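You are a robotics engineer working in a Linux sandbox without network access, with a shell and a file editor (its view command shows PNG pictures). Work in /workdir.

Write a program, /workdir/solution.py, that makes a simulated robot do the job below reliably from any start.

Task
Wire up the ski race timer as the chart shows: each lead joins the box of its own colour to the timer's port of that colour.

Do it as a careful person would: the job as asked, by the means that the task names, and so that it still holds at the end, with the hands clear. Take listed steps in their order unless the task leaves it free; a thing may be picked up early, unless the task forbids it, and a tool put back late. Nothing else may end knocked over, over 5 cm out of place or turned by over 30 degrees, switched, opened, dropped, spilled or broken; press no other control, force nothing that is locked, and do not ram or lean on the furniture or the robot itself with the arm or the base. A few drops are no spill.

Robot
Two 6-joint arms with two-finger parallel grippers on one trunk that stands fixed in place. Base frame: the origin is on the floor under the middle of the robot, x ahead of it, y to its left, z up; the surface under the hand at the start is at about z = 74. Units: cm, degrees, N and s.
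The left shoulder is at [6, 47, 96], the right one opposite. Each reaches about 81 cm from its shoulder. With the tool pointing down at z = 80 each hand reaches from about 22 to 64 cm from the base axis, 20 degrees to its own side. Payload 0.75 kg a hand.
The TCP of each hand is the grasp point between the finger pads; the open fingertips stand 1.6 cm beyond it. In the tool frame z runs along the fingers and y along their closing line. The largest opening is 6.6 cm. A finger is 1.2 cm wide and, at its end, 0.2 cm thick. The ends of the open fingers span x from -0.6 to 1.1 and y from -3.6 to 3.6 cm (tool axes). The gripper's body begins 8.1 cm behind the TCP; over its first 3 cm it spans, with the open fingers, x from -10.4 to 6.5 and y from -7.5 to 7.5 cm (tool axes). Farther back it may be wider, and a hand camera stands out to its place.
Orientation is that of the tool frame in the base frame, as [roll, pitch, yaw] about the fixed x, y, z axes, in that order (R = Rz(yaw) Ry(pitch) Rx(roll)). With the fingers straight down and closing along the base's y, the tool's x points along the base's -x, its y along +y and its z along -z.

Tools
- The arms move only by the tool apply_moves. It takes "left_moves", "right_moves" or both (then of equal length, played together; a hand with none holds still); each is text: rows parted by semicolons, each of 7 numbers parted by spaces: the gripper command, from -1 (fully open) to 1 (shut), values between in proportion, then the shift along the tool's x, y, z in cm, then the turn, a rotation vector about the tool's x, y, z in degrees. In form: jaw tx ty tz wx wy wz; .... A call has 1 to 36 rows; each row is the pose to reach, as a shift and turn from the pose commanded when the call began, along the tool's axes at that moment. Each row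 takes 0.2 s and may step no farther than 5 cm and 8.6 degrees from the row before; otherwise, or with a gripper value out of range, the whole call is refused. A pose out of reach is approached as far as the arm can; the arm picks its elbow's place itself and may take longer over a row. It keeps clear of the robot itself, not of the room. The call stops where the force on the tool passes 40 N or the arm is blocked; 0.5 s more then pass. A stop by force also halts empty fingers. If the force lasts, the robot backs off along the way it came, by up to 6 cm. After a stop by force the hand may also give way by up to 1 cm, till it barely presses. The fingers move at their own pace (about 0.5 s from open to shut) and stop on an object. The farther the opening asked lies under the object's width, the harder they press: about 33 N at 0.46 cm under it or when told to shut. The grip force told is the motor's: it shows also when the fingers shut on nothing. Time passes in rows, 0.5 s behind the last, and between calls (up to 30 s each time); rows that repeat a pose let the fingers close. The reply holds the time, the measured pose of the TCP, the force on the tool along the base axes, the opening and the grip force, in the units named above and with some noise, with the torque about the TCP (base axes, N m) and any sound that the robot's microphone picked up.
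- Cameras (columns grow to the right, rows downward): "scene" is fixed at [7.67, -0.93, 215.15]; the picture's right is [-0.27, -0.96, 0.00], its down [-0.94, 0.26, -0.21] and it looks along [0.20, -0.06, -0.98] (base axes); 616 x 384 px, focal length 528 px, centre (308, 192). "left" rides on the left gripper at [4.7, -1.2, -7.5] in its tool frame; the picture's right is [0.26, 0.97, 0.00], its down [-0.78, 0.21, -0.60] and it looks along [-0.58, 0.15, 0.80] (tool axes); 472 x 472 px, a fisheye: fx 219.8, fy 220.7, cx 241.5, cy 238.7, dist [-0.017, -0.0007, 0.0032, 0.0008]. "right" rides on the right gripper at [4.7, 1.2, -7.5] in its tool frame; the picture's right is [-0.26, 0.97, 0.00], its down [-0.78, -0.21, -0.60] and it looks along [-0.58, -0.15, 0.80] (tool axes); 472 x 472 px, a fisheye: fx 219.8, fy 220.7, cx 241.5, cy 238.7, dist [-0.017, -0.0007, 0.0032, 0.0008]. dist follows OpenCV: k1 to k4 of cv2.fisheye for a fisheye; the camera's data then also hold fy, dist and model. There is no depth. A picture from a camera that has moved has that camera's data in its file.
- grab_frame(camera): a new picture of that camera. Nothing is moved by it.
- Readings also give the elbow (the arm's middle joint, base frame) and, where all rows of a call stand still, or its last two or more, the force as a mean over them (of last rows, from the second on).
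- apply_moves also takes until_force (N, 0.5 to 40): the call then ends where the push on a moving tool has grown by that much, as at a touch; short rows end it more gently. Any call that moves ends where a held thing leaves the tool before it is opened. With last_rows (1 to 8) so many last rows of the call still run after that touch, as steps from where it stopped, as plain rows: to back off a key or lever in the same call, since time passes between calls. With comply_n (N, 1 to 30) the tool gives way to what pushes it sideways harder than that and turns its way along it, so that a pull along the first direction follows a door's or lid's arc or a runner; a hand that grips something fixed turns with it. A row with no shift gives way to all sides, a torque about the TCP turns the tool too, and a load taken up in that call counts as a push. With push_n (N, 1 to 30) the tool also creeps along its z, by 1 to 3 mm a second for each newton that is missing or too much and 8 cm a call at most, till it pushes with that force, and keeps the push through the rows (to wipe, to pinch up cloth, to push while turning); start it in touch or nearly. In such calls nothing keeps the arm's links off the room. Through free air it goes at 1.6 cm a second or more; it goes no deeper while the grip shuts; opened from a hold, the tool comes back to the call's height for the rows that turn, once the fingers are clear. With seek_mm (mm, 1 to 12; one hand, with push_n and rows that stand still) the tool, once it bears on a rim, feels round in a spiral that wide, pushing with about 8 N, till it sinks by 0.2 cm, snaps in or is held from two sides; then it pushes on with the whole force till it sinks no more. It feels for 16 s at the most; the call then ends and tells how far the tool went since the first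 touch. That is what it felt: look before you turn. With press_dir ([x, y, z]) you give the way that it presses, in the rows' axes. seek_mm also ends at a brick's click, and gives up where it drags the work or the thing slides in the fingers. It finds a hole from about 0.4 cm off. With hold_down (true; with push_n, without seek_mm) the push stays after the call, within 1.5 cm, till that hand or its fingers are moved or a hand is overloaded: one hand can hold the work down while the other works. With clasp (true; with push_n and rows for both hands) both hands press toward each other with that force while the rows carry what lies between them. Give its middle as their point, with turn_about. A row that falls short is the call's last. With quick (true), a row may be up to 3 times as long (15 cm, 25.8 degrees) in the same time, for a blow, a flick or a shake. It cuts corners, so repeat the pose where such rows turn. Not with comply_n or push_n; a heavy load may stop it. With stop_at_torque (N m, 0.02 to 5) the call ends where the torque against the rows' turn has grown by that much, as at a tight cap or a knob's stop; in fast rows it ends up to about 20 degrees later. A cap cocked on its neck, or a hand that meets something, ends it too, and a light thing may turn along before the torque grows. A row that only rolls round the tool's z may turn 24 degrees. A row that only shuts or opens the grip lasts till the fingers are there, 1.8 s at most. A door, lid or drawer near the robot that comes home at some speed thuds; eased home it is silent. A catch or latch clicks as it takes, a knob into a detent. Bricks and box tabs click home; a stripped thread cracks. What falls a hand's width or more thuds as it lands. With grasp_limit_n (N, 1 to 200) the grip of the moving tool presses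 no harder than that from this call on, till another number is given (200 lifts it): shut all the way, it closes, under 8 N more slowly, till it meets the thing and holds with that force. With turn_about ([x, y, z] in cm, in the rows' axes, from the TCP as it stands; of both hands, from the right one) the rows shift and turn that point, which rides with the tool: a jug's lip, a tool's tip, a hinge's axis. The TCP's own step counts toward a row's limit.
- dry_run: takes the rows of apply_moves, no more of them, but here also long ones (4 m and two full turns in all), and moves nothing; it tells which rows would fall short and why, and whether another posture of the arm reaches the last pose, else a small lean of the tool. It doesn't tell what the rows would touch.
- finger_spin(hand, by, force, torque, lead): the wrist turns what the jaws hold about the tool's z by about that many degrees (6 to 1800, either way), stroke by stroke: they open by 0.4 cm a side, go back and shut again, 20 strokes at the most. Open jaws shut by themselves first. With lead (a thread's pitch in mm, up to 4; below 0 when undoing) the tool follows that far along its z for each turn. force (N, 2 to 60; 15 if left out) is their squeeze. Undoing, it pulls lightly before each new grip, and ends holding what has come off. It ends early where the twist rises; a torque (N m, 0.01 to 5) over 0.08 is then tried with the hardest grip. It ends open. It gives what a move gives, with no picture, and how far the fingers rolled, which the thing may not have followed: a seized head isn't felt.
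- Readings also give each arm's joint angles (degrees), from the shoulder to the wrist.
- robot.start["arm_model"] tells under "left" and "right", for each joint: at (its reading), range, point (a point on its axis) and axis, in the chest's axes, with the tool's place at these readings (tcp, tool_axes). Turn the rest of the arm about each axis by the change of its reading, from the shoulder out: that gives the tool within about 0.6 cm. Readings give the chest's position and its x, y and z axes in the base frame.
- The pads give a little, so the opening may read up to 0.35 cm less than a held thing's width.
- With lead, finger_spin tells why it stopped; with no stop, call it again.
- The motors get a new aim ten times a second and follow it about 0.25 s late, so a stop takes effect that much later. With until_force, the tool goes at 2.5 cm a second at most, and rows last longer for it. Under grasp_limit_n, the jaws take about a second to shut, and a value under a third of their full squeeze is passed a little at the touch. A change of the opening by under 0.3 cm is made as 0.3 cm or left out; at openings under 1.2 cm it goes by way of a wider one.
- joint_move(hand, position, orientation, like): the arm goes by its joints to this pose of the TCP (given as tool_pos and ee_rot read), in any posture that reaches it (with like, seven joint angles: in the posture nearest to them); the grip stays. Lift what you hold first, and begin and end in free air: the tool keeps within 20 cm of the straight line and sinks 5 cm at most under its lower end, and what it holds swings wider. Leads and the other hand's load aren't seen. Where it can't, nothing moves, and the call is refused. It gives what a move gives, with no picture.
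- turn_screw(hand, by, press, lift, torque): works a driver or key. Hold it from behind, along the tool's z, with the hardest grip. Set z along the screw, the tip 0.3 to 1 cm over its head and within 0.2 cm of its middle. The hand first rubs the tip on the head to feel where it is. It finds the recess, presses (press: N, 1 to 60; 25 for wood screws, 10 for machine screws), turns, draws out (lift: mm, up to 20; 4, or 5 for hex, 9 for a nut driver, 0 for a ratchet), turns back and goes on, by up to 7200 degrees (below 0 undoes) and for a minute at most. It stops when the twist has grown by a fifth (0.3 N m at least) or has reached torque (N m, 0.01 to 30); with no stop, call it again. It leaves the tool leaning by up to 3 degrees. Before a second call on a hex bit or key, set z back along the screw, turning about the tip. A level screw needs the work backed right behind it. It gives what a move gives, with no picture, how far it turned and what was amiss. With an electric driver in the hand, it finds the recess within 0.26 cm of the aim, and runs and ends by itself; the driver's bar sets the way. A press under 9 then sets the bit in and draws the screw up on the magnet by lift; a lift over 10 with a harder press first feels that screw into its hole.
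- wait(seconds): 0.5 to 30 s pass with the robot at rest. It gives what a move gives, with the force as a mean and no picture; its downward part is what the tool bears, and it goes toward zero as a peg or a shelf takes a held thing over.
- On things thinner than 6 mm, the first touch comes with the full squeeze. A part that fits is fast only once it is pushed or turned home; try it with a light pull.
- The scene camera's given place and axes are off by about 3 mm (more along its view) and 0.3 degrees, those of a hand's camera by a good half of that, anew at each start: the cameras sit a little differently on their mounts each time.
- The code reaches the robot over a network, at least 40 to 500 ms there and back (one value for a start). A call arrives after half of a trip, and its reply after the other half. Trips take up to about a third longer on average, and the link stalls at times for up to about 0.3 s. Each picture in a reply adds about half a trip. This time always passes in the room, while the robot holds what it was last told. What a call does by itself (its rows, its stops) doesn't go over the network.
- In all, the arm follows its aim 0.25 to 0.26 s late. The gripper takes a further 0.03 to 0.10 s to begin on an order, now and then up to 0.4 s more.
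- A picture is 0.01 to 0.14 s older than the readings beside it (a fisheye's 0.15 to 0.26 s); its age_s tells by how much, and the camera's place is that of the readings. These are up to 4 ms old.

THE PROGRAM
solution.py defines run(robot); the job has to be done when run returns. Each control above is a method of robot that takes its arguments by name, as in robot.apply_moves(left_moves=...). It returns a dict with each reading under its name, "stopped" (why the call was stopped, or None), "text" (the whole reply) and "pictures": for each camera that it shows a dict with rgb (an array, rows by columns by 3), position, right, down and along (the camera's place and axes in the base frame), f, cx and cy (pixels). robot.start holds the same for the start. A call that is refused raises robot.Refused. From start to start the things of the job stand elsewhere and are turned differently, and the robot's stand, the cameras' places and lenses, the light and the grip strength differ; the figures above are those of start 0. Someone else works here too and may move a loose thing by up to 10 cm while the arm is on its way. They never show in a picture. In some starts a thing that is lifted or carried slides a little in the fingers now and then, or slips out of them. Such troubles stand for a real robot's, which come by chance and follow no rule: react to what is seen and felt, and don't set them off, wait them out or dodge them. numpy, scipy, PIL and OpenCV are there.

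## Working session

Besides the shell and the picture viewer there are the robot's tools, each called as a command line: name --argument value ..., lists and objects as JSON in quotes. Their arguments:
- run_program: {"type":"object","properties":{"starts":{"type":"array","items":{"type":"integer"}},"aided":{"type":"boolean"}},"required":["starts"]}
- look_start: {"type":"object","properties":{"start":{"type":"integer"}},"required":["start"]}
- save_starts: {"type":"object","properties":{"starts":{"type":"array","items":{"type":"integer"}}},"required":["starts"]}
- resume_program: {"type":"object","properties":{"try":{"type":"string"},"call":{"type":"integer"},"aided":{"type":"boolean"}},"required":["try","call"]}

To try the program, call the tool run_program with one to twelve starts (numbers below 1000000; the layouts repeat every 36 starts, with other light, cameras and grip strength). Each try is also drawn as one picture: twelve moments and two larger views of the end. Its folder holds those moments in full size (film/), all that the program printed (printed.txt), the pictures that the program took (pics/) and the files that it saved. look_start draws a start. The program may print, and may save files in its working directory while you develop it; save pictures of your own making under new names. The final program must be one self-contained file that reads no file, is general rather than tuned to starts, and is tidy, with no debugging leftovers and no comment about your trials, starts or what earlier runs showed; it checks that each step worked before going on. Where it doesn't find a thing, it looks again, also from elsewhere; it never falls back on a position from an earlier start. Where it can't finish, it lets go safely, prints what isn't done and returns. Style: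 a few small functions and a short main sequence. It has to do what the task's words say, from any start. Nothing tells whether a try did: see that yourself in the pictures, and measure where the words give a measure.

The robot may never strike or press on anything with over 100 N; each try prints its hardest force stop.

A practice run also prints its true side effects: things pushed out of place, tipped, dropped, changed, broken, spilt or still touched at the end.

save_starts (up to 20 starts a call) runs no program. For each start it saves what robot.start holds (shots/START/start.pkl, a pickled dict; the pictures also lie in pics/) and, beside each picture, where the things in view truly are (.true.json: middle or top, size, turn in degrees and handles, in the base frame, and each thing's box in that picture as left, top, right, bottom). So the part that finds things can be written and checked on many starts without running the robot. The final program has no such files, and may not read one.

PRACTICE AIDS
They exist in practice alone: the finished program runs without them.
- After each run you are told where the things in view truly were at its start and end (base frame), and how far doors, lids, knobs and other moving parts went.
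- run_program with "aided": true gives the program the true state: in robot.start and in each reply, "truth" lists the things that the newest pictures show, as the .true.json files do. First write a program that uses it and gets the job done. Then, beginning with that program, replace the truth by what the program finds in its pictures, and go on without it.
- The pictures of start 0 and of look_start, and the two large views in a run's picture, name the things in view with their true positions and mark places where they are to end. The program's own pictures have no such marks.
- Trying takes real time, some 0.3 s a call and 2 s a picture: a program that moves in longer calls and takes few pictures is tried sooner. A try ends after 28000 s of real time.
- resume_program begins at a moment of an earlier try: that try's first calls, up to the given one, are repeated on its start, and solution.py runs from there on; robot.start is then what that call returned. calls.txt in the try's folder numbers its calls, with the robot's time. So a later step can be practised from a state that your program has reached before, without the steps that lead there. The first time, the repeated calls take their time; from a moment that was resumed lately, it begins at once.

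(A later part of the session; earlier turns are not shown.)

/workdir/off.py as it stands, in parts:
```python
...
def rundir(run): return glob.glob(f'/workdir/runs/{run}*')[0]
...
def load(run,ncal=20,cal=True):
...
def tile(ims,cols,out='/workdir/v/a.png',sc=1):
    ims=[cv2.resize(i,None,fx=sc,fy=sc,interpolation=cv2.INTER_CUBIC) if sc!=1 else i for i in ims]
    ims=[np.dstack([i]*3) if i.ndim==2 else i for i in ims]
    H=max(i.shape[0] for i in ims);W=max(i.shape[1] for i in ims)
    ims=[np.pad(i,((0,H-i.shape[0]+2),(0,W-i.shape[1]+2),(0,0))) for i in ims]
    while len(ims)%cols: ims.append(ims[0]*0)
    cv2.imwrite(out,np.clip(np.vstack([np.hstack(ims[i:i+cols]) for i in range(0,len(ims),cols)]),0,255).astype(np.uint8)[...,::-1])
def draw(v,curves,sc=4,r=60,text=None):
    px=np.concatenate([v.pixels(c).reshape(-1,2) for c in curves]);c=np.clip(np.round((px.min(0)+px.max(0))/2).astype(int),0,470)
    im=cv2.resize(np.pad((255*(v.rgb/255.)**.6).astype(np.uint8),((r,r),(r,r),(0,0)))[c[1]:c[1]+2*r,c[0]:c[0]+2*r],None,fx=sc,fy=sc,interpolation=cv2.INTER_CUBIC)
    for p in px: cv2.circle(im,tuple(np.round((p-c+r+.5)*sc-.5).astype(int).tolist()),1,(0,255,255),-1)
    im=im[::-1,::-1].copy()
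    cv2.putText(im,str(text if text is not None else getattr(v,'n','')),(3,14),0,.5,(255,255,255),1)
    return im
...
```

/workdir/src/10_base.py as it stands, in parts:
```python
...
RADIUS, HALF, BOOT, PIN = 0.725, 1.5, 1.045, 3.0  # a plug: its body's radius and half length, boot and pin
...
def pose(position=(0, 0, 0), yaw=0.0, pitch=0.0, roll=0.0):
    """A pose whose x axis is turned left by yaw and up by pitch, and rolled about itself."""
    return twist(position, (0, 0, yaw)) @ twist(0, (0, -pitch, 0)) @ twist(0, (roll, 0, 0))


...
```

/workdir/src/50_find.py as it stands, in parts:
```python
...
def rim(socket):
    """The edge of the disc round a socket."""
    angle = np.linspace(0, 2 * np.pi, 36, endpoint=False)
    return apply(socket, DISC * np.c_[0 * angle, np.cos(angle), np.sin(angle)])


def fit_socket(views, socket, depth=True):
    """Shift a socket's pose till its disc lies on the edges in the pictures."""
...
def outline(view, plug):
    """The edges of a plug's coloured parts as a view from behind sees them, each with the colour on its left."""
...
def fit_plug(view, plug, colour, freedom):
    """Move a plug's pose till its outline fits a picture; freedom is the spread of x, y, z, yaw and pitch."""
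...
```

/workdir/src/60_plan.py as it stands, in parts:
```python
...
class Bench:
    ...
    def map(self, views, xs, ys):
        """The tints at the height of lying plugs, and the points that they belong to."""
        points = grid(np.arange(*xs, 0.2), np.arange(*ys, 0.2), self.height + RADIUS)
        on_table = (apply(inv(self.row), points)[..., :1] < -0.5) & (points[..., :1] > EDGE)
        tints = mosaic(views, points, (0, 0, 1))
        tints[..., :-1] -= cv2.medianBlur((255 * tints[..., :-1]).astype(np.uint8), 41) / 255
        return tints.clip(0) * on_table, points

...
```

```bash
cd /workdir && cat src/60_plan.py
```

```text
# ---------------------------------------------------------------- planning

EDGES = (  # of one side of the gripper with its fingers ajar, in the tool's axes; the first is the fingertip's
    ((-0.5, 1.45, 1.5), (0.95, 1.45, 1.5)), ((-0.5, 1.45, 1.5), (-2.8, 3.7, -4.5)), ((0.95, 1.45, 1.5), (2.8, 3.7, -4.5)),
    ((-3, 7.5, -8), (2.5, 7.5, -8)), ((-3, 0, -8), (-3, 7.5, -8)), ((2.5, 0, -8), (2.5, 7.5, -8)),
    ((-10.4, 2.4, -10), (-3, 2.4, -12)), ((6.5, 2.4, -8.2), (5, 2.4, -7.3)), ((3.5, 3, -10), (3.5, 3, -22)))
GRIPPER = np.concatenate([np.linspace(*edge, 8) * (1, side, 1) for edge in EDGES for side in (1, -1)])
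STYLES = sorted(itertools.product((LEAN, 10, -10), (0, 12, -12, 24, -24), (0, 180)), key=lambda s: abs(s[1]) + s[2] / 10)
BEST_STYLE = (LEAN, 0, 0)                        # lean, roll and yaw of the tool on a plug that is to be plugged in
CORD_STYLES = list(itertools.product((10, -10, LEAN), (0,), (0, 180)))

# An arm takes a plug and lays it on a spot or, with no spot, plugs it in. Given a cord, it takes the lead there instead.
Step = collections.namedtuple("Step", "arm colour plug style spot cord", defaults=(None, None))


class Bench:
    """The table with its row of boxes, and what is known of the plugs."""

    def __init__(self, sockets):
        self.sockets, self.row = sockets, sockets[COLOURS[0], "port"]
        self.height = np.mean([socket[2, 3] for socket in sockets.values()]) - SOCKET_HEIGHT
        self.front = min(socket[0, 3] for socket in sockets.values())
        self.filled = {}                         # for each socket with a plug in it, whether that is fast
        self.misses = []                         # colour, place and kind of trouble of what could not be taken
        self.laid = []                           # colours and places of plugs that were laid down
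        self.table = None                        # the newest map of the whole table

    def map(self, views, xs, ys):
        """The tints at the height of lying plugs, and the points that they belong to."""
        points = grid(np.arange(*xs, 0.2), np.arange(*ys, 0.2), self.height + RADIUS)
        on_table = (apply(inv(self.row), points)[..., :1] < -0.5) & (points[..., :1] > EDGE)
        tints = mosaic(views, points, (0, 0, 1))
        tints[..., :-1] -= cv2.medianBlur((255 * tints[..., :-1]).astype(np.uint8), 41) / 255
        return tints.clip(0) * on_table, points

    def map_round(self, view, place):
        x, y, _ = place[:3, 3]
        return self.map([view], (x - 8, x + 8), (y - 8, y + 8))

    def missed(self, colour, place):
        """The kinds of trouble that were met at a place."""
        return [kind for name, where, kind in self.misses if name == colour and distance(where, place) < 2]

    def just_laid(self, colour, plug):
        return any(name == colour and distance(where, plug) < 4 for name, where in self.laid[-1:])

    def loose(self, colour, least, near=None):
        """The plugs of a colour that lie on the table, or on the strip of it that leads to a socket."""
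        strip = slice(None) if near is None else abs(self.table[1][0, :, 1] - self.sockets[near][1, 3]) < 11
        found = find_plugs(*[layers[:, strip] for layers in self.table], colour)
        found = [(score - 0.2 * self.missed(colour, plug).count(Absent), plug) for score, plug in found]
        found = [(score, plug) for score, plug in found if score > least and not self.is_plugged(colour, plug)]
        found = sorted(found, key=lambda item: -item[0])[:2 - self.ends_in(colour)]
        return [plug for score, plug in found if score > min(found[0][0] - 0.3, 0.45)]

    def cords(self, colour):
        """Poses along a lead's cord, but for the stretch that hangs from a socket."""
        sockets = [self.sockets[key][1, 3] for key in self.filled if key[0] == colour]
        return [cord for cord in find_cords(*self.table, colour)
                if cord[0, 3] < self.front - 12 or all(abs(cord[1, 3] - y) > 4.5 for y in sockets)]

    def strays(self, colour):
        """Places where a cord goes out of sight: in between the boxes or over the table's edge."""
        cords = [cord[:2, 3] for cord in self.cords(colour) if abs(cord[0, 0]) > 0.5]
        return ([self.lying(self.front, y, 0) for x, y in cords if x > self.front - 3]
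                + [self.lying(EDGE - 1, y, 180) for x, y in cords if x < EDGE + 3])

    def ends_in(self, colour):
        return sum(name == colour for name, _ in self.filled)

    def in_the_way(self, plug, key):
        """Whether a plug lies where it could not be taken once this socket is filled."""
        x, y, _ = (inv(self.sockets[key]) @ plug)[:3, 3]
        return x > -8 and abs(y) < 5.5

    def is_plugged(self, colour, plug):
        """Whether this is how a plug that sits in a socket shows in the map."""
        places = [inv(self.sockets[key]) @ plug for key in self.filled if key[0] == colour]
        return any(place[0, 3] > -3 and abs(place[1, 3]) < 4 and abs(place[0, 0]) > 0.9 for place in places)

    def spots(self):
        """A grid of x, y and yaw for laying plugs down."""
        return grid(np.arange(EDGE + 7, self.front - 9, 2), np.arange(-40, 41, 2), np.arange(-105, 106, 15))

    @functools.cache
    def ease(self, arm):
        """For each spot, how likely an arm can grasp a plug laid there, which may spring round a little."""
        reached = [self.can_grasp(arm, self.lying(*spot)) for spot in self.spots.reshape(-1, 3)]
        reached = np.reshape(reached, self.spots.shape[:3]).astype(float)
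        return reached * gaussian_filter(reached, (0.7, 1.2, 1.5), mode="nearest")

    def lying(self, x, y, yaw):
        return pose((x, y, self.height + RADIUS), yaw)

    def clearance(self, tool):
        """How far the gripper stays from the boxes, from plugs that are in and from the robot's stand."""
        points = apply(tool, GRIPPER)
        height, before = points[:, 2] - self.height, -apply(inv(self.row), points)[:, 0]
        tall = np.any([abs(points[:, 1] - self.sockets[c, "box"][1, 3]) < 8.5 for c in ("green", "yellow", "blue")], axis=0)
        gaps = [np.maximum(before - 2 * tall * (height > 7), height - 11 - 5.5 * tall), np.maximum(points[:, 0] - 18, height - 10)]
        for key in self.filled:
            local = apply(inv(self.sockets[key]), points)
            gaps.append(np.maximum(-local[:, 0] - 4, norm(local[:, 1:], axis=1) - RADIUS))
        return np.min(gaps)

    def can_grasp(self, arm, plug, style=BEST_STYLE, spare=4):
        tool = grasp(plug, style)
        return (all(self.clearance(raised(tool, by)) > 0.3 + spare / 8 for by in (0, 2, 4))
                and all(arm.posture(raised(tool, by), spare) is not None for by in (13, 0, 7)))


def raised(tool, by):
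    return twist((0, 0, by)) @ tool


def grasp(plug, style):
    """The tool's pose round a lying plug, its fingertips on the table."""
    lean, roll, yaw = style
    tool = tool_pose(plug[:3, 3], yaw_of(plug) + yaw, lean, roll)
    too_low = plug[2, 3] - RADIUS - apply(tool, GRIPPER[:16])[:, 2].min()
    return tool @ twist((0, 0, too_low / tool[2, 2]))


HELD = inv(grasp(pose(), BEST_STYLE))            # where a plug is meant to lie in the hand


def offered(socket, held, depth, left=0.0, up=0.0, pitch=0.0):
    """The tool's pose that holds the pin's tip this deep in a socket."""
    return socket @ pose((depth - HALF - PIN, left, up), pitch=pitch) @ inv(held)


STAND_OFF = (-6.5, 0, 2, -12)                    # depth, left, up and pitch from where plug and socket are measured


def rolled(arm, socket):
    """The socket's pose, rolled about its axis so that this arm can work it; None if it cannot."""
    for roll in (0, 8, -8, 16, -16, 24, -24):
        turned = socket @ pose(roll=roll * arm.side)
        postures = [arm.posture(offered(turned, HELD, *place)) for place in ((PIN + 0.5,), (0,), (-3, 0, 1), STAND_OFF)]
        if all(angles is not None for angles in postures) and np.ptp(postures, axis=0).max() < 75:
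            return turned
    return None


def able(arms, socket):
    """The arms that can work a socket, the one that does it with less roll first."""
    return sorted((arm for arm in arms if rolled(arm, socket) is not None), key=lambda arm: abs(rolled(arm, socket)[2, 1]))


def free_spots(bench, takers, colour, plug):
    """Poses to lay a plug down in for a taker, the best first; a lead with no end in must not trail to the edge."""
    (tints, points), (x, y, yaw) = bench.table, np.moveaxis(bench.spots, -1, 0)
    clutter = tints[..., :-1].max(2) * (norm(points - plug[:3, 3], axis=-1) > 2)
    covers = [patch(clutter, turn, -2, 2, -2.5, 2.5) + patch(clutter, turn, -4.9, 4.9, -2, 2) for turn in yaw[0, 0]]
    cells = [np.indices(x.shape)[2], (x - points[0, 0, 0]) / 0.2, (y - points[0, 0, 1]) / 0.2]
    ease, turn = np.max([bench.ease(arm) for arm in takers], axis=0), abs((yaw - yaw_of(plug) + 180) % 360 - 180)
    cost = map_coordinates(covers, cells, order=0) + 0.004 * np.hypot(x - plug[0, 3], y - plug[1, 3]) + 0.0008 * turn
    cost += 0.002 * abs(y - bench.sockets[colour, "port"][1, 3]) - 0.25 * ease
    cost += sum(0.04 * (np.hypot(x - where[0, 3], y - where[1, 3]) < 4.5) for name, where in bench.laid if name == colour)
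    if not bench.ends_in(colour):
        cost += 0.015 * (EDGE + 11 + 25 * np.cos(np.radians(yaw)) - x).clip(0) + 0.0015 * turn
    return [bench.lying(*spot) for spot in bench.spots[ease > 0.5][np.argsort(cost[ease > 0.5])]]


def plan_relay(bench, arms, takers, colour, plug):
    """A step that lays a plug where one of the takers can grasp it; None if there is none."""
    grasps = [(arm, style) for style in STYLES for arm in sorted(arms, key=lambda arm: arm not in takers)
              if bench.can_grasp(arm, plug, style)]
    skip = len(bench.missed(colour, plug)) // 2 % max(len(grasps), 1)
    spots, grasps = free_spots(bench, takers, colour, plug), grasps[skip:] + grasps[:skip]
    for first, (arm, style) in itertools.product(range(0, len(spots), 25), grasps):
        for spot in spots[first:first + 25]:
            if bench.can_grasp(arm, spot, style):
                return Step(arm, colour, plug, style, spot)
    return None


def plan_tug(bench, arms, colour, plug):
    """A step that draws a plug, or the end of its cord that shows, to the open table by the cord; None if there is none."""
    middle, tail = ((EDGE + bench.front) / 2, bench.sockets[colour, "port"][1, 3], 0), plug @ pose((-5, 0, 0))
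    cords = [cord for cord in bench.cords(colour) if EDGE + 2 < cord[0, 3] < bench.front - 3
             and (inv(plug) @ cord)[0, 3] < -3.2 and distance(cord, tail) < 13]
    for other in bench.loose(colour, 0.45):
        cords = [cord for cord in cords if distance(cord, other) > 2.5]
    for cord in sorted(cords, key=lambda cord: distance(cord, tail) + 3 * len(bench.missed(colour, cord))):
        away = (cord - plug)[:3, 3] / distance(cord, plug)
        shifts = sorted((8 * pose(yaw=yaw)[:3, 0] for yaw in range(0, 360, 30)),
                        key=lambda shift: abs(plug[:3, 3] + shift - middle) @ (0.7, 0.2, 0) - 0.8 * shift @ away)
        spots = [twist(shift) @ cord for shift in shifts[:3] if cord[0, 3] + shift[0] > EDGE + 2]
        if plug[0, 3] < EDGE:
            spots = [bench.lying(bench.front - 13, cord[1, 3] + turn / 6, yaw_of(cord) + turn) for turn in (60, -60, 30, -30)]
        for spot, style, arm in itertools.product(spots, CORD_STYLES, arms):
            if bench.can_grasp(arm, cord, style) and bench.can_grasp(arm, spot, style):
                return Step(arm, colour, plug, style, spot, cord)
    return None


def steps(bench, arms, key):
    """Steps toward filling a socket, the best first.

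    Of two loose plugs the one nearer to the table's edge goes first, as its pull swings the other away from there.
    """
    for colour in COLOURS:
        for plug in bench.loose(colour, 0.6, key) if colour != key[0] else ():
            if bench.in_the_way(plug, key) and len(bench.missed(colour, plug)) < 3:
                yield plan_relay(bench, arms, arms, colour, plug)
    colour, takers = key[0], able(arms, bench.sockets[key])
    plugs = sorted(bench.loose(colour, 0.3), key=lambda plug: (
        len(bench.missed(colour, plug)) // 4, not bench.just_laid(colour, plug), not bench.in_the_way(plug, key), plug[0, 3]))
    for plug in plugs:
        missed = bench.missed(colour, plug)
        if missed[-1:] == [Covered] or len(missed) in (3, 5):
            yield plan_tug(bench, arms, colour, plug)
        for arm in takers:
            if len(missed) < 2 and bench.can_grasp(arm, plug):
                yield Step(arm, colour, plug, BEST_STYLE)
        yield plan_relay(bench, arms, takers, colour, plug)
    for plug in sorted(plugs + bench.strays(colour), key=lambda plug: len(bench.missed(colour, plug)) // 2):
        yield plan_tug(bench, arms, colour, plug)


def plan(bench, arms, key):
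    for step in filter(None, steps(bench, arms, key)):
        return step
    raise Trouble(f"no {key[0]} plug lies where it can be grasped")
```

```bash
cd /workdir && cat src/70_act.py src/80_main.py src/99_dev.py
```

```text
# ---------------------------------------------------------------- handling plugs

LOOKOUTS = ((15, 101), (9, 98), (22, 104))       # y and z from which the left hand looks at the table
SWEEP = np.array([0, 8, 16, 8, 0, -8, -16, -8, 0, 0])  # rolls of the wrist that sweep a pin's tip 1 cm to each side
WIGGLE = [(6, 8)] * 2 + [(6, -8)] * 2 + [(-6, 8)] * 2 + [(-6, -8)] * 2 + [(0, 0)]  # N to the left and up in a push


def park(arm):
    """Take the hand, open, to its place at the side."""
    arm.opening = OPEN
    if arm.astray:
        arm.jump(station(arm, *PARK))
    else:
        arm.move(station(arm, *PARK))


def look_around(arms, bench, attempt):
    """Map the table anew with both hands; a deep table takes two pictures from each."""
    views = []
    for arm in arms:
        for x in np.linspace(bench.front - 9, 38, 1 + (bench.front > 50.5)):
            arm.move(station(arm, x, *LOOKOUTS[attempt % len(LOOKOUTS)], 0, 0, 0))
            views.append(arm.look())
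        park(arm)
    bench.table = bench.map(views, (EDGE - 3, bench.front + 2), (-55, 55))


def holds(arm):
    return arm.opening == 0 and 1.1 < arm.width() < 1.6


def check_held(arm):
    if not holds(arm):
        raise Absent(f"the {arm.hand} hand holds no plug")


def look_down(arm, bench, place, style):
    """Bring the hand over a place on the table, and return its view with a map made from it."""
    arm.move(raised(grasp(place, style), 13), raised(grasp(place, style), 7))
    view = arm.look()
    return view, bench.map_round(view, place)


def look_closely(arm, bench, colour, plug, style):
    """A lying plug's exact pose as seen from over it, and a map of the table round it."""
    for _ in range(3):
        (view, near), expected = look_down(arm, bench, plug, style), plug
        score, plug = max(find_plugs(*near, colour), key=lambda found: min(found[0], 0.7) - 0.04 * distance(found[1], expected))
        plug, fit = fit_plug(view, plug @ pose(yaw=style[2]), colour, np.array([0.3, 0.2, 0.1, 4, 2]))
        dbg("  close look", ncall(arm.robot), round(score, 2), round(fit, 2), expected[:3, 3], plug[:3, 3], round(yaw_of(expected)), round(yaw_of(plug)), "pitch", np.degrees(plug[2, 0]).round(1))
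        plug = bench.lying(*plug[:2, 3], yaw_of(plug) + style[2])
        if score < 0.35 or fit < 0.25:
            break
        if not bench.can_grasp(arm, plug, style, spare=0):
            raise Trouble(f"the {colour} plug cannot be grasped as it lies")
        if distance(plug, expected) < 2 and abs(yaw_of(inv(expected) @ plug)) < 25:
            return plug, near
        arm.move(raised(arm.pose(), 6))
    raise Absent(f"the {colour} plug is not where it was seen")


def close_on(arm, tool, down):
    """Come down round what lies on the table, aiming this far below it, and shut the fingers."""
    arm.grip(AJAR)
    for height in (3.5, 2.4, 1.7, 1.6, 1.5):
        arm.move(raised(tool, height))
        miss = (inv(raised(tool, height)) @ arm.pose())[:3, 3]
        dbg("   descend", height, miss)
        if height < 2 and abs(miss[1]) < 0.25 and norm(miss) < 0.45:
            break
    arm.move(raised(tool, -down), step=1, learn=False)
    dbg("   down", (inv(tool) @ arm.pose())[:3, 3], arm.reply[arm.hand + "_contact_force"])
    arm.relax()
    dbg("   relaxed", (inv(tool) @ arm.pose())[:3, 3], arm.reply[arm.hand + "_contact_force"])
    arm.grip(0)
    dbg("   width", arm.width(), ncall(arm.robot))


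def pick(arm, bench, plug, style, near, wary):
    """Grasp a plug, draw its pin out from under any cord, and lift it; if wary, not with a cord in the fingers."""
    dbg("   beside", round(beside(*near, plug, -1.2, 1.2), 2), round(beside(*near, plug, 1.2, HALF + PIN), 2), wary)
    close_on(arm, grasp(plug, style), 0.15)
    check_held(arm)
    if wary and arm.width() > 2 * RADIUS - 0.03:
        raise Covered("a cord is caught with the plug")
    back, way = plug @ pose((-PIN - 1, 0, 0)), [raised(grasp(plug, style), 7)]
    if beside(*near, plug, 1.2, HALF + PIN) > 0.4 and bench.can_grasp(arm, back, style, spare=1):
        dbg("   backing out")
        way = [raised(grasp(plug, style), 0.8), raised(grasp(back, style), 1.2), raised(grasp(back, style), 7)]
    try:
        arm.move(*way, step=1.2, learn=False)
    except Trouble as trouble:
        raise Covered("the plug is held down") from trouble
    check_held(arm)


def tug(arm, bench, colour, plug, style, spot, cord):
    """Take a lead by its cord and drag that to a spot; a plug that hangs over the table's edge is hoisted first."""
    seen = [inv(cord) @ found for found in find_cords(*look_down(arm, bench, cord, style)[1], colour)]
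    seen = [found[:3, 3] for found in seen if abs(found[0, 0]) > 0.8 and norm(found[:3, 3]) < 2.5]
    if not seen:
        raise Absent(f"the {colour} cord is not where it was seen")
    tool, end = grasp(cord @ twist(min(seen, key=norm)), style), grasp(spot, style)
    dbg("  tug", ncall(arm.robot), cord[:2, 3], min(seen, key=norm))
    close_on(arm, tool, 0.4)
    way = [raised(tool, 2), raised(end, 2.5), raised(end, 0.7)]
    if plug[0, 3] < EDGE:
        room = bench.front - tool[0, 3]
        way.insert(1, twist((max(room - 12, 0), 0, room - 2)) @ tool)
    arm.move(*way, step=1.2, learn=False)
    bench.laid.append((colour, twist((spot - cord)[:3, 3]) @ plug))


def carry(arm, bench, target):
    """Take a held plug to a pose, in a lane that keeps clear of the boxes and of the robot's stand."""
    ends = [arm.pose(), target.copy()]
    if distance(ends[0], target) < 7 and norm(turn_of(inv(target) @ ends[0])) < 25:
        ends = []
    for end in ends:
        end[0, 3], end[2, 3] = np.clip(end[0, 3], 30, bench.front - 11), bench.height + 9.5
    arm.move(*[end for end in ends if arm.posture(end) is not None], target, step=2.4)
    check_held(arm)


def lay_down(arm, bench, tool):
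    carry(arm, bench, raised(tool, 4))
    arm.move(raised(tool, 1.2))
    arm.move(raised(tool, 0.1), step=1, learn=False)
    arm.grip(AJAR)
    arm.move(raised(tool, 13))


def tip_in(arm, socket, held):
    """Where the pin's tip is: how deep in the socket, how far to its left and above it."""
    return apply(inv(socket) @ arm.pose() @ held, (HALF + PIN, 0, 0))


def measure(arm, bench, socket, colour):
    """Bring the plug before the socket; find the socket's pose and the plug's pose in the hand in one picture."""
    carry(arm, bench, offered(socket, HELD, *STAND_OFF))
    view = arm.look()
    plug, fit = fit_plug(view, arm.pose() @ HELD, colour, np.array([0.5, 0.15, 0.25, 1.5, 7]))
    held, seen = inv(arm.pose()) @ plug, fit_socket([view], socket, depth=False)
    slid = inv(HELD) @ held
    dbg("  measure", ncall(arm.robot), round(fit, 2), "held", slid[:3, 3], turn_of(slid), "socket", (inv(socket) @ seen)[:3, 3], "q", arm.angles())
    if fit < 0.25 or not -0.65 < slid[0, 3] < 1.1 or abs(slid[2, 3]) > 0.6 or norm(turn_of(slid)) > 13:
        raise Trouble("the plug lies badly in the hand")
    return seen, held


def find_hole(arm, socket, held, spread):
    """Set the tip on the socket a little above its hole, then sweep it from side to side and down till it is in."""
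    for depth, up in ((-3.5, 1.2), (-2.2, 0.6), (-1.4, 0.25), (-0.9, 0.1), (-0.5, 0)):
        arm.move(offered(socket, held, depth, 0, spread + up))
        dbg("   near", depth, tip_in(arm, socket, held))
    dbg("   trail", ncall(arm.robot), arm.trail[0], arm.trail[1])
    for depth in (-0.15, 0.2, 0.5):
        arm.move(offered(socket, held, depth, 0, spread), learn=False)
        dbg("   touch", depth, tip_in(arm, socket, held), arm.reply[arm.hand + "_contact_force"])
        if tip_in(arm, socket, held)[0] < depth - 0.2:
            break
    for up in np.arange(spread, -2.5 * spread, -0.07):
        check_held(arm)
        target = offered(socket, held, tip_in(arm, socket, held)[0], 0, up)
        arm.press(target, socket, [(4, 0, 0)] * len(SWEEP), spread * SWEEP)
        dbg("   sweep", ncall(arm.robot), round(up, 2), tip_in(arm, socket, held), arm.reply[arm.hand + "_contact_force"])
        if tip_in(arm, socket, held)[0] > 0.65:
            return True
    arm.move(offered(socket, held, -1.5), offered(socket, held, -3, 0, 1), step=1, learn=False)
    return False


def push_home(arm, socket, held):
    """Push harder and harder with a wiggle, let go and draw back; tell whether the plug has snapped in."""
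    force, snaps, depth = 8, arm.snaps, tip_in(arm, socket, held)[0]
    while force <= 40 and arm.snaps == snaps and holds(arm) and depth < PIN + 0.6:
        arm.press(offered(socket, held, depth), socket, [(min(force, 30), *side) for side in WIGGLE])
        before, depth = depth, tip_in(arm, socket, held)[0]
        dbg("   push", ncall(arm.robot), force, tip_in(arm, socket, held), turn_of(inv(socket) @ arm.pose() @ held), arm.reply[arm.hand + "_contact_force"], arm.width(), arm.reply.get("heard"))
        force += 4 if depth < before + 0.5 else 1
    let_go(arm)
    return arm.snaps > snaps


def let_go(arm):
    arm.relax()
    arm.grip(AJAR)
    arm.move(arm.pose() @ twist((0, 0, -6)), step=2)
    arm.grip(OPEN)


def pull_out(arm, socket, held):
    """Pull at a plug, harder and harder; tell whether it has come out."""
    for force in range(8, 29, 4):
        arm.press(offered(socket, held, tip_in(arm, socket, held)[0]), socket, [(-force, *side) for side in WIGGLE])
        dbg("   pull", ncall(arm.robot), force, tip_in(arm, socket, held), arm.reply.get("heard"))
        check_held(arm)
        if tip_in(arm, socket, held)[0] < 1.8:
            arm.move(offered(socket, held, -1), offered(socket, held, -3, 0, 1), step=1, learn=False)
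            return True
    let_go(arm)
    return False


def seated(arm, socket, colour):
    """The pose of the plug that sits in a socket below the hand, and its depth."""
    plug, fit = fit_plug(arm.look(), socket @ pose((-HALF - 0.5, 0, 0)), colour, np.array([1, 0.1, 0.1, 1, 1]))
    depth = (inv(socket) @ plug)[0, 3] + HALF + PIN
    dbg("  seated", ncall(arm.robot), round(fit, 2), round(depth, 2), (inv(socket) @ plug)[:3, 3], turn_of(inv(socket) @ plug))
    return (plug, depth) if fit > 0.25 and depth < PIN + 0.8 else (None, 0)


def secure(arm, bench, key, socket, snapped):
    """Tell whether a socket's plug is home. One that is not is grasped anew and pushed, and at last pulled out."""
    for action in (push_home, push_home, pull_out, push_home):
        bench.filled.pop(key, None)
        plug, depth = seated(arm, socket, key[0])
        if plug is None:
            raise Trouble(f"there is no plug in the {key[0]} {key[1]}")
        bench.filled[key] = snapped and depth > PIN - 0.45
        if bench.filled[key]:
            return True
        tool, arm.opening = offered(socket, HELD, depth), AJAR
        for back in (3.5, 2.4, 1.2, 0):
            arm.move(tool @ twist((0, 0, -back)), step=1, learn=back > 2)
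        held = inv(arm.pose()) @ plug
        arm.grip(0)
        moved = action(arm, socket, held)
        if action is pull_out and moved:
            del bench.filled[key]
            return False
        snapped = snapped or moved
    bench.filled[key] = True
    return True


def plug_in(arm, bench, key):
    for spread in (0.15, 0.25, 0.35):
        socket, held = measure(arm, bench, rolled(arm, bench.sockets[key]), key[0])
        if find_hole(arm, socket, held, spread) and secure(arm, bench, key, socket, push_home(arm, socket, held)):
            return
    raise Trouble(f"the plug does not go into the {key[0]} {key[1]}")


def withdraw(arm, bench):
    """Let go of whatever is between the fingers, and go up and away."""
    with contextlib.suppress(Trouble):
        if arm.opening == 0:
            arm.grip(AJAR)
        height = arm.pose()[2, 3] - bench.height
        if height < 12:
            back = arm.pose() @ twist((0, 0, -5 if height > 3 else 0))
            arm.move(back, raised(back, 15 - (back[2, 3] - bench.height)), learn=False)
    with contextlib.suppress(Trouble):
        park(arm)


# ---------------------------------------------------------------- the job

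def transfer(arm, bench, key, colour, plug, style, spot):
    """Pick up a plug, and plug it in or lay it on a spot; if that fails, put it back."""
    wary = Covered not in bench.missed(colour, plug)
    plug, near = look_closely(arm, bench, colour, plug, style)
    try:
        pick(arm, bench, plug, style, near, wary)
        if spot is None:
            plug_in(arm, bench, key)
        else:
            lay_down(arm, bench, grasp(spot, style))
            bench.laid.append((colour, spot))
    except Trouble:
        if holds(arm) and arm.pose()[2, 3] > bench.height + 2.5:
            lay_down(arm, bench, grasp(plug, style))
        raise


def take_step(bench, key, arm, colour, plug, style, spot, cord):
    try:
        if cord is None:
            transfer(arm, bench, key, colour, plug, style, spot)
        else:
            bench.misses += [(colour, cord, Trouble), (colour, plug, Trouble)]
            tug(arm, bench, colour, plug, style, spot, cord)
    except Trouble as trouble:
        if cord is None:
            bench.misses.append((colour, plug, type(trouble)))
        raise
    finally:
        withdraw(arm, bench)


def connect(arms, bench, key):
    """Get a loose plug of its colour into a socket."""
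    failures = 0
    for _ in range(12):
        if key in bench.filled or failures > 6:
            return
        try:
            look_around(arms, bench, failures)
            dbg("##", key, ncall(arms[0].robot), [(round(float(s), 2), *p[:2, 3].round(1).tolist(), round(yaw_of(p))) for s, p in find_plugs(*bench.table, key[0])], [a.hand for a in able(arms, bench.sockets[key])])
            step = plan(bench, arms, key)
            dbg("  plan", step.arm.hand, step.colour, step.plug[:2, 3], step.style, None if step.spot is None else (step.spot[:2, 3], round(yaw_of(step.spot))), "" if step.cord is None else ("TUG", step.cord[:2, 3]))
            take_step(bench, key, *step)
        except Trouble as trouble:
            dbg("  TROUBLE", trouble, ncall(arms[0].robot))
            failures += 1


def inspect(arms, bench, key):
    """Look whether a plug is still home; if it is not, push it home or lay it down before its socket."""
    arm = able(arms, bench.sockets[key])[0]
    socket = rolled(arm, bench.sockets[key])
    with contextlib.suppress(Trouble):
        over = offered(socket, HELD, PIN) @ twist((0, 0, -7))
        arm.move(raised(over, 6), over)
        if not secure(arm, bench, key, socket, bench.filled[key]):
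            lay_down(arm, bench, grasp(bench.lying(bench.front - 14, socket[1, 3], 0), BEST_STYLE))
    withdraw(arm, bench)


def explore(arms):
    """Calibrate the arms and find the sockets, looking again if that does not work."""
    for attempt in range(3):
        try:
            for arm in arms:
                park(arm)
            views = survey(arms[0], attempt) + survey(arms[1], attempt)
            calibrate(arms, views)
            return Bench(find_sockets(views))
        except Trouble as trouble:
            print(f"Looking again, as {trouble}.")
    return None


def run(robot):
    arms, keys = [Arm(robot, "left"), Arm(robot, "right")], list(itertools.product(COLOURS, ("port", "box")))
    bench, undone = explore(arms), keys
    dbg("cal", arms[0].error, arms[1].error, "height", bench.height, {k: s[:3, 3].round(2).tolist() for k, s in bench.sockets.items()})
    for _ in range(3):
        if bench and undone:
            for key in undone:
                connect(arms, bench, key)
            for key in list(bench.filled):
                inspect(arms, bench, key)
            undone = [key for key in keys if not bench.filled.get(key)]
    print("Not plugged in: " + ", ".join(map(" ".join, undone)) if undone else "All four leads are plugged in.")

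# ======== development wrapper
import pickle as _pk, time as _time, os as _os, traceback as _tb
np.set_printoptions(precision=2, suppress=True, linewidth=200)
_LOGF = None
def dbg(*a):
    if _LOGF: print(*a, file=_LOGF, flush=True)
class _Spy:
    def __init__(s, robot, replay=None):
        s.r = robot; s.Refused = robot.Refused; s.log = []; s.replay = replay
        s.start = replay[0] if replay else robot.start
    def __getattr__(s, name):
        def call(**kw):
            n = len(s.log)
            if s.replay and n < len(s.replay[1]):
                nm, k0, r = s.replay[1][n]
                if nm != name: dbg('REPLAY MISMATCH', n, nm, name)
            else:
                try: r = getattr(s.r, name)(**kw)
                except s.Refused as e:
                    dbg('REFUSED', name, e); s.log.append((name, kw, e)); raise
            s.log.append((name, kw, r))
            if isinstance(r, Exception): raise r
            if r.get('stopped'): dbg('  call', n + 1, name, 'stopped:', r['stopped'])
            return r
        return call
def ncall(robot): return len(robot.log)
_run = run
def run(robot):
    global _LOGF
    _LOGF = open('dbg.txt', 'w')
    replay = None
    if _REPLAY:
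        st, lg = _load(_REPLAY[0]); replay = (st, lg[:_REPLAY[1]])
    spy = _Spy(robot, replay); t = _time.time()
    try: _run(spy)
    except SystemExit: pass
    except Exception:
        dbg(_tb.format_exc()); raise
    finally:
        dbg('real time', round(_time.time() - t), 'calls', len(spy.log))
        _save(spy.start, spy.log)
def _pack(r):
    if not isinstance(r, dict): return str(r)
    return {**r, 'pictures': {k: {**p, 'rgb': cv2.imencode('.png', p['rgb'])[1]} for k, p in r.get('pictures', {}).items()}}
def _unpack(r):
    if not isinstance(r, dict): return r
    return {**r, 'pictures': {k: {**p, 'rgb': cv2.imdecode(p['rgb'], 1)} for k, p in r['pictures'].items()}}
def _save(start, log):
    items = [('start', {}, start)] + log
    for k in range(0, len(items), 250):
        _pk.dump([(a, b, _pack(c)) for a, b, c in items[k:k + 250]], open(f'log{k // 250}.pkl', 'wb'))
def _load(d):
    items, k = [], 0
    while _os.path.exists(f'{d}/log{k}.pkl'):
        items += [(a, b, _unpack(c)) for a, b, c in _pk.load(open(f'{d}/log{k}.pkl', 'rb'))]; k += 1
    return items[0][2], items[1:]
```

```bash
cd /workdir && cat w17.py w16.py off.py w11.py w15.py maps.py; ls runs | tail -40
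```

```text
from off import *
import re
def dbg(*a): pass
out=[]
for run in sys.argv[1:]:
    arms,views,lg=load(run);txt=open(rundir(run)+'/dbg.txt').read()
    f=rundir(run)+'/sock.pkl'
    if not os.path.exists(f): pickle.dump(find_sockets(views[:20]),open(f,'wb'))
    socks=pickle.load(open(f,'rb'))
    for m in re.finditer(r'seated (\d+) ([\d.]+) ([\d.]+)',txt):
        n=int(m[1]);v=[v for v in views if v.n==n][0]
        key=min(socks,key=lambda k:abs(socks[k][1,3]-apply(v.pose,(0,0,10))[1]))
        tcp=v.arm.forward(v.angles+v.arm.error[:6])[0]@twist((0,0,6.5));key=min(socks,key=lambda k:abs(socks[k][1,3]-tcp[1,3]))
        tr=[t['centre'] for t in lg[n-1][2]['truth'] if key[0] in t['name'] and 'plug' in t['name'] and 'centre' in t and abs(t['centre'][2]-78.5)<.3 and abs(t['centre'][1]-socks[key][1,3])<2]
        if not tr: continue
        home=round((tr[0][0]-3.47)/5)*5+3.47
        s2=fit_socket([v],socks[key],depth=False)
        p,fit=fit_plug(v,s2@pose((-HALF-.3,0,0)),key[0],np.array([1,.02,.02,.3,.3]))
        p3,_=fit_plug(v,s2@pose((-HALF-.3,0,0)),key[0],np.array([1,.1,.1,1,1]))
        out.append((run[:3]+run[-2:],n,key[0][0]+key[1][0],tr[0][0]-home,float(m[3])-3,(inv(s2)@p)[0,3]+HALF,(inv(s2)@p3)[0,3]+HALF))
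pickle.dump(out,open(f'v/depth{sys.argv[1][:3]}.pkl','wb'))
from off import *
ims=[]
for a in sys.argv[1:]:
    run,ns=a.split(':');st,lg=rawlog(run)
    for n in map(int,ns.split(',')):
        r=lg[n-1][2];im=r['pictures'][lg[n-1][1]['camera']]['rgb'][::-1,::-1][130:350,125:345].copy();im=cv2.resize((255*(im/255.)**.6).astype(np.uint8),None,fx=2,fy=2,interpolation=cv2.INTER_CUBIC);cv2.putText(im,f'{run[-2:]} {n}',(5,20),0,.7,(255,255,255),2);ims.append(im)
tile(ims,4)
"""offline helper: load a run's log and rebuild arms and views"""
import pickle,sys,glob,time,os
exec(''.join(open(f).read() for f in sorted(glob.glob('/workdir/src/[1-8]*.py'))),globals())
np.set_printoptions(precision=2, suppress=True, linewidth=200)
def dbg(*a): print(*a)
class Fake:
    def __init__(s,st): s.start=st
def rundir(run): return glob.glob(f'/workdir/runs/{run}*')[0]
_d=open('/workdir/src/99_dev.py').read();import pickle as _pk,os as _os;exec(_d[_d.index('def _pack'):])
def rawlog(run):
    d=rundir(run);return pickle.load(open(d+'/log.pkl','rb')) if os.path.exists(d+'/log.pkl') else _load(d)
def load(run,ncal=20,cal=True):
    d=rundir(run);st,lg=rawlog(run)
    rob=Fake(st);arms=[Arm(rob,'left'),Arm(rob,'right')];views=[]
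    for n,(nm,kw,r) in enumerate(lg):
        if not isinstance(r,dict): continue
        if nm=='grab_frame':
            if kw['camera']=='scene': continue
            a=arms[kw['camera']=='right'];v=View(a,r['pictures'][a.hand]);v.n=n+1;v.reply=a.reply;views.append(v)
        else:
            for a in arms: a.reply=r
    for a in arms:
        vs=iter([v for v in views[:ncal] if v.arm is a]);a.move=lambda *x,**k:None;a.look=lambda:next(vs);survey(a,0);del a.move,a.look
    if cal:
        f=d+'/err.pkl'
        if os.path.exists(f):
            for a,e in zip(arms,pickle.load(open(f,'rb'))): a.error=e
        else:
            print(calibrate(arms,views[:ncal])); pickle.dump([a.error for a in arms],open(f,'wb'))
        for v in views: v.pose=v.corrected(v.arm.error)
    return arms,views,lg
def tile(ims,cols,out='/workdir/v/a.png',sc=1):
    ims=[cv2.resize(i,None,fx=sc,fy=sc,interpolation=cv2.INTER_CUBIC) if sc!=1 else i for i in ims]
    ims=[np.dstack([i]*3) if i.ndim==2 else i for i in ims]
    H=max(i.shape[0] for i in ims);W=max(i.shape[1] for i in ims)
    ims=[np.pad(i,((0,H-i.shape[0]+2),(0,W-i.shape[1]+2),(0,0))) for i in ims]
    while len(ims)%cols: ims.append(ims[0]*0)
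    cv2.imwrite(out,np.clip(np.vstack([np.hstack(ims[i:i+cols]) for i in range(0,len(ims),cols)]),0,255).astype(np.uint8)[...,::-1])
def draw(v,curves,sc=4,r=60,text=None):
    px=np.concatenate([v.pixels(c).reshape(-1,2) for c in curves]);c=np.clip(np.round((px.min(0)+px.max(0))/2).astype(int),0,470)
    im=cv2.resize(np.pad((255*(v.rgb/255.)**.6).astype(np.uint8),((r,r),(r,r),(0,0)))[c[1]:c[1]+2*r,c[0]:c[0]+2*r],None,fx=sc,fy=sc,interpolation=cv2.INTER_CUBIC)
    for p in px: cv2.circle(im,tuple(np.round((p-c+r+.5)*sc-.5).astype(int).tolist()),1,(0,255,255),-1)
    im=im[::-1,::-1].copy()
    cv2.putText(im,str(text if text is not None else getattr(v,'n','')),(3,14),0,.5,(255,255,255),1)
    return im
def scatter(xy,xr,yr,size=(900,700),col=None,gridstep=None,rad=1):
    im=np.full((size[1],size[0],3),255,np.uint8)
    f=lambda p:(int((p[0]-xr[0])/(xr[1]-xr[0])*size[0]),int((yr[1]-p[1])/(yr[1]-yr[0])*size[1]))
    gx,gy=gridstep or (5,5)
    for x in np.arange(np.ceil(min(xr)/gx)*gx,max(xr),gx): cv2.line(im,f((x,yr[0])),f((x,yr[1])),(220,220,220));cv2.putText(im,f'{x:.3g}',(f((x,0))[0],size[1]-5),0,.4,0)
    for y in np.arange(np.ceil(min(yr)/gy)*gy,max(yr),gy): cv2.line(im,f((xr[0],y)),f((xr[1],y)),(220,220,220));cv2.putText(im,f'{y:.3g}',(2,f((0,y))[1]),0,.4,0)
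    for k,p in enumerate(xy):
        if np.isfinite(p).all() and abs(np.array(p)).max()<1e4: cv2.circle(im,f(p),rad,(200,0,0) if col is None else col[k],-1)
    return im
from off import *
for run in ('026_start6','026_start8'):
    arms,views,lg=load(run)
    bench=Bench(find_sockets(views[:20]))
    print({k[0][0]+k[1][0]: s[:3, 3].round(2).tolist() for k, s in bench.sockets.items()}, yaw_of(bench.row))
    bench.table=bench.map(views[20:22],(EDGE-3,bench.front+2),(-55,55))
    show=lambda s: None if s is None else (s.arm.hand, s.colour, s.plug[:2, 3].round(1).tolist(), s.style, None if s.spot is None else (s.spot[:2, 3].round(1).tolist(), round(yaw_of(s.spot))), None if s.cord is None else s.cord[:2,3])
    print(show(plan(bench,arms,('green','port'))))
    for c in COLOURS:
        print(c,[show(plan_tug(bench,arms,c,p)) for p in bench.loose(c,.3)[:1]+bench.strays(c)])
    import re
    for l in open(rundir(run)+'/dbg.txt'):
        if 'close look' in l:
            n=int(l.split()[2]);v=[v for v in views if v.n==n][0];x=re.findall(r'\[([^\]]*)\]',l)[1].split();p=bench.lying(float(x[0]),float(x[1]),float(l.split()[-3]))
            near=bench.map_round(v,p);print(n,beside(*near,p,-1.2,1.2),beside(*near,p,1.2,4.5))
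from off import *
run,name,y=sys.argv[1],sys.argv[2],float(sys.argv[3])
st,lg=rawlog(run);last=None
for n,(nm,kw,r) in enumerate(lg):
    if isinstance(r,dict):
        for t in r.get('truth') or []:
            if name in t.get('name','') and 'plug' in t['name'] and abs(t['centre'][1]-y)<.3 and abs(t['centre'][2]-78.5)<.3 and t['centre']!=last:
                last=t['centre'];print(n+1,last,end='; ')
        if r.get('heard') and last: print(n+1,r['heard'],end='; ')
print()
from off import *
import re
arms,views,lg=load(sys.argv[1])
lines=[l for l in open(rundir(sys.argv[1])+'/dbg.txt') if l.startswith('##')]
items=[(int(re.search(r'\) (\d+) ',l).group(1)),re.sub(r"[(),']",'',l[3:l.index(')')])) for l in lines]
NV=4 if items[0][0]>52 else 2
lo,hi=int(sys.argv[2]),int(sys.argv[3]);items=items[lo:hi]
def rgbmap(vs,xs=(16,58),ys=(-52,52),z=75.0,cell=0.17):
    pts=grid(np.arange(*xs,cell),np.arange(*ys,cell),z);tot=0;ws=1e-60
    for v in vs:
        ray=v.pose[:3,3]-pts;w=v.sample(v.arm.unhidden,pts)*np.maximum(ray[...,2],0)/norm(ray,axis=-1)**4
        w=(w*1e4)**8
        tot=tot+v.sample(v.rgb,pts)*w[...,None];ws=ws+w*1.0+1e-60
    return (tot/ws[...,None])[::-1,::-1]
ims=[]
for n,t in items:
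    vs=[v for v in views if v.n<=n][-4:];vs=vs if NV==4 else vs[-2:]
    im=rgbmap(vs).astype(np.uint8).copy();cv2.putText(im,f'{n} {t}',(3,240),0,.6,(255,255,255),2);ims.append(im)
tile(ims,3)
025_start7
026_start6
026_start8
027_start10
027_start11
027_start13
027_start14
027_start15
027_start16
027_start17
027_start3
027_start4
027_start6
027_start8
027_start9
028_start4
029_start18
029_start19
029_start20
029_start21
029_start22
029_start23
029_start24
029_start25
029_start26
029_start27
029_start28
029_start29
030_start18
030_start19
030_start20
030_start21
030_start22
030_start23
030_start24
030_start25
030_start26
030_start27
030_start28
030_start29
```

```bash
cd /workdir && grep -n -B8 -A12 "seated 400" runs/030_start21/dbg.txt | cut -c1-220; python3 w16.py 030_start21:400,417 ; python3 w15.py 030_start21 green 7.8
```

```text
194-   sweep 388 -0.27 [ 0.96 -0.06 -0.37] [-7.5, -4.7, 0.2]
195-   push 389 8 [ 1.35 -0.14 -0.51] [-0.3  -0.05  0.61] [-10.7, -3.1, 0.5] 1.34 None
196-   push 390 12 [ 1.81 -0.11 -0.53] [ 0.29 -0.26  0.91] [-10.8, 2.8, -0.2] 1.34 None
197-   push 391 16 [ 1.94 -0.1  -0.51] [-0.15  0.29  0.36] [-21.2, -2.9, -2.1] 1.34 None
198-   push 392 20 [ 2.42 -0.1  -0.47] [ 0.14 -0.12  0.57] [-9.4, 13.3, -3.1] 1.34 None
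199-   push 393 24 [ 2.49 -0.07 -0.44] [-0.09  0.13  0.56] [-29.4, -5.6, -5.6] 1.34 None
200-   push 394 28 [ 2.72 -0.08 -0.44] [-0.4  -0.18  0.4 ] [-26.1, -4.3, -5.1] 1.34 None
201-   push 395 32 [ 3.14 -0.04 -0.45] [ 0.21 -0.78  0.85] [-11.1, 17.5, 0.9] 1.34 snap
202:  seated 400 0.42 2.54 [-1.96 -0.08 -0.08] [-0.    0.35  0.2 ]
203-   push 406 8 [ 2.69 -0.4  -0.27] [ 0.    0.15 -0.47] [-16.0, -6.6, 8.5] 1.34 None
204-  call 407 apply_moves stopped: stopped in row 3 (right hand): the force on the tool passed its limit at 40 N (the readings are from after the stop); the commanded pose is now the measured one
205-   push 407 12 [ 2.68 -0.38 -0.22] [-0.41  0.36 -0.37] [-6.4, -8.6, -0.5] 1.34 None
206-  call 408 apply_moves stopped: stopped in row 4 (right hand): the force on the tool passed its limit at 40 N (the readings are from after the stop); the commanded pose is now the measured one
207-   push 408 16 [ 2.69 -0.4  -0.22] [-0.38  0.5  -0.61] [-7.0, -8.8, 0.1] 1.34 None
208-  call 409 apply_moves stopped: stopped in row 8 (right hand): the force on the tool passed its limit at 40 N (the readings are from after the stop); the commanded pose is now the measured one
209-   push 409 20 [ 2.71 -0.45 -0.23] [-0.46  0.41 -0.95] [-6.5, -9.1, -0.2] 1.32 None
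210-   push 410 24 [ 3.28 -0.45 -0.15] [ 0.26 -0.37 -0.32] [-20.6, 4.6, 2.4] 1.32 None
211-  call 411 apply_moves stopped: stopped in row 3 (right hand): the force on the tool passed its limit at 40 N (the readings are from after the stop); the commanded pose is now the measured one
212-   push 411 25 [ 3.34 -0.41 -0.15] [-0.16 -0.37 -0.58] [5.3, 8.6, 4.6] 1.32 None
213-  call 412 apply_moves stopped: stopped in row 4 (right hand): the force on the tool passed its limit at 40 N (the readings are from after the stop); the commanded pose is now the measured one
214-   push 412 29 [ 3.6  -0.39 -0.09] [ 0.02 -0.13 -0.02] [6.3, 8.3, 2.5] 1.32 None
```

View /workdir/v/a.png

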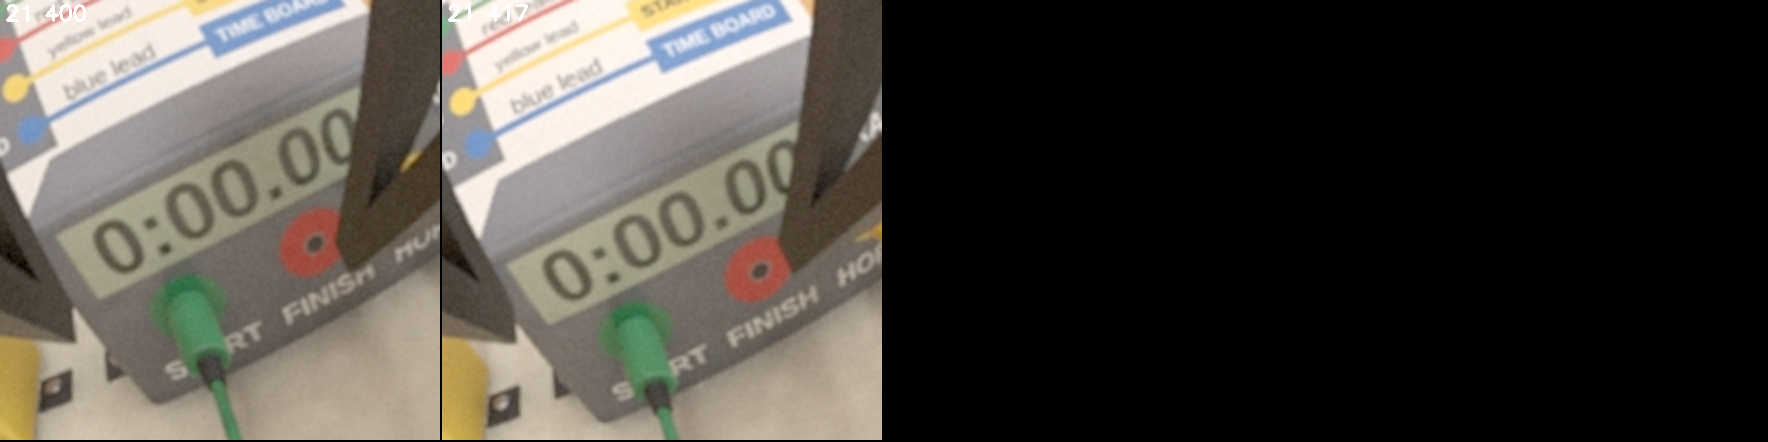

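```bash
cd /workdir && cat > w18.py <<'EOF'
from off import *
def dbg(*a): pass
ims=[]
for a in sys.argv[1:]:
    run,ns,key=a.split(':');key=tuple(key.split('-'))
    arms,views,lg=load(run);socks=pickle.load(open(rundir(run)+'/sock.pkl','rb'))
    print({k[0][0]+k[1][0]: s[:3, 3].round(2).tolist() for k, s in socks.items()})
    for n in map(int,ns.split(',')):
        v=[v for v in views if v.n==n][0]
        s2=fit_socket([v],socks[key],depth=False)
        p,fit=fit_plug(v,s2@pose((-HALF-.3,0,0)),key[0],np.array([1,.02,.02,.3,.3]))
        print(n,(inv(socks[key])@s2)[:3,3],(inv(s2)@p)[:3,3],fit)
        ims.append(draw(v,[rim(s2),outline(v,p)],sc=6,r=40))
tile(ims,3)
EOF
python3 w18.py 030_start21:400,417:green-port
```

```text
{'gp': [53.86, 2.75, 79.24], 'gb': [54.0, 31.01, 78.81], 'rp': [53.84, -2.44, 78.82], 'rb': [53.92, -26.08, 78.62], 'yp': [53.83, -7.65, 78.78], 'yb': [53.97, 16.47, 78.79], 'bp': [53.84, -12.85, 78.76], 'bb': [53.76, -42.14, 78.74]}
400 [0.   0.04 0.2 ] [-2.07 -0.07 -0.02] 0.34499421257099877
417 [-0.    0.08  0.17] [-1.98 -0.08 -0.02] 0.3470555043769382
```

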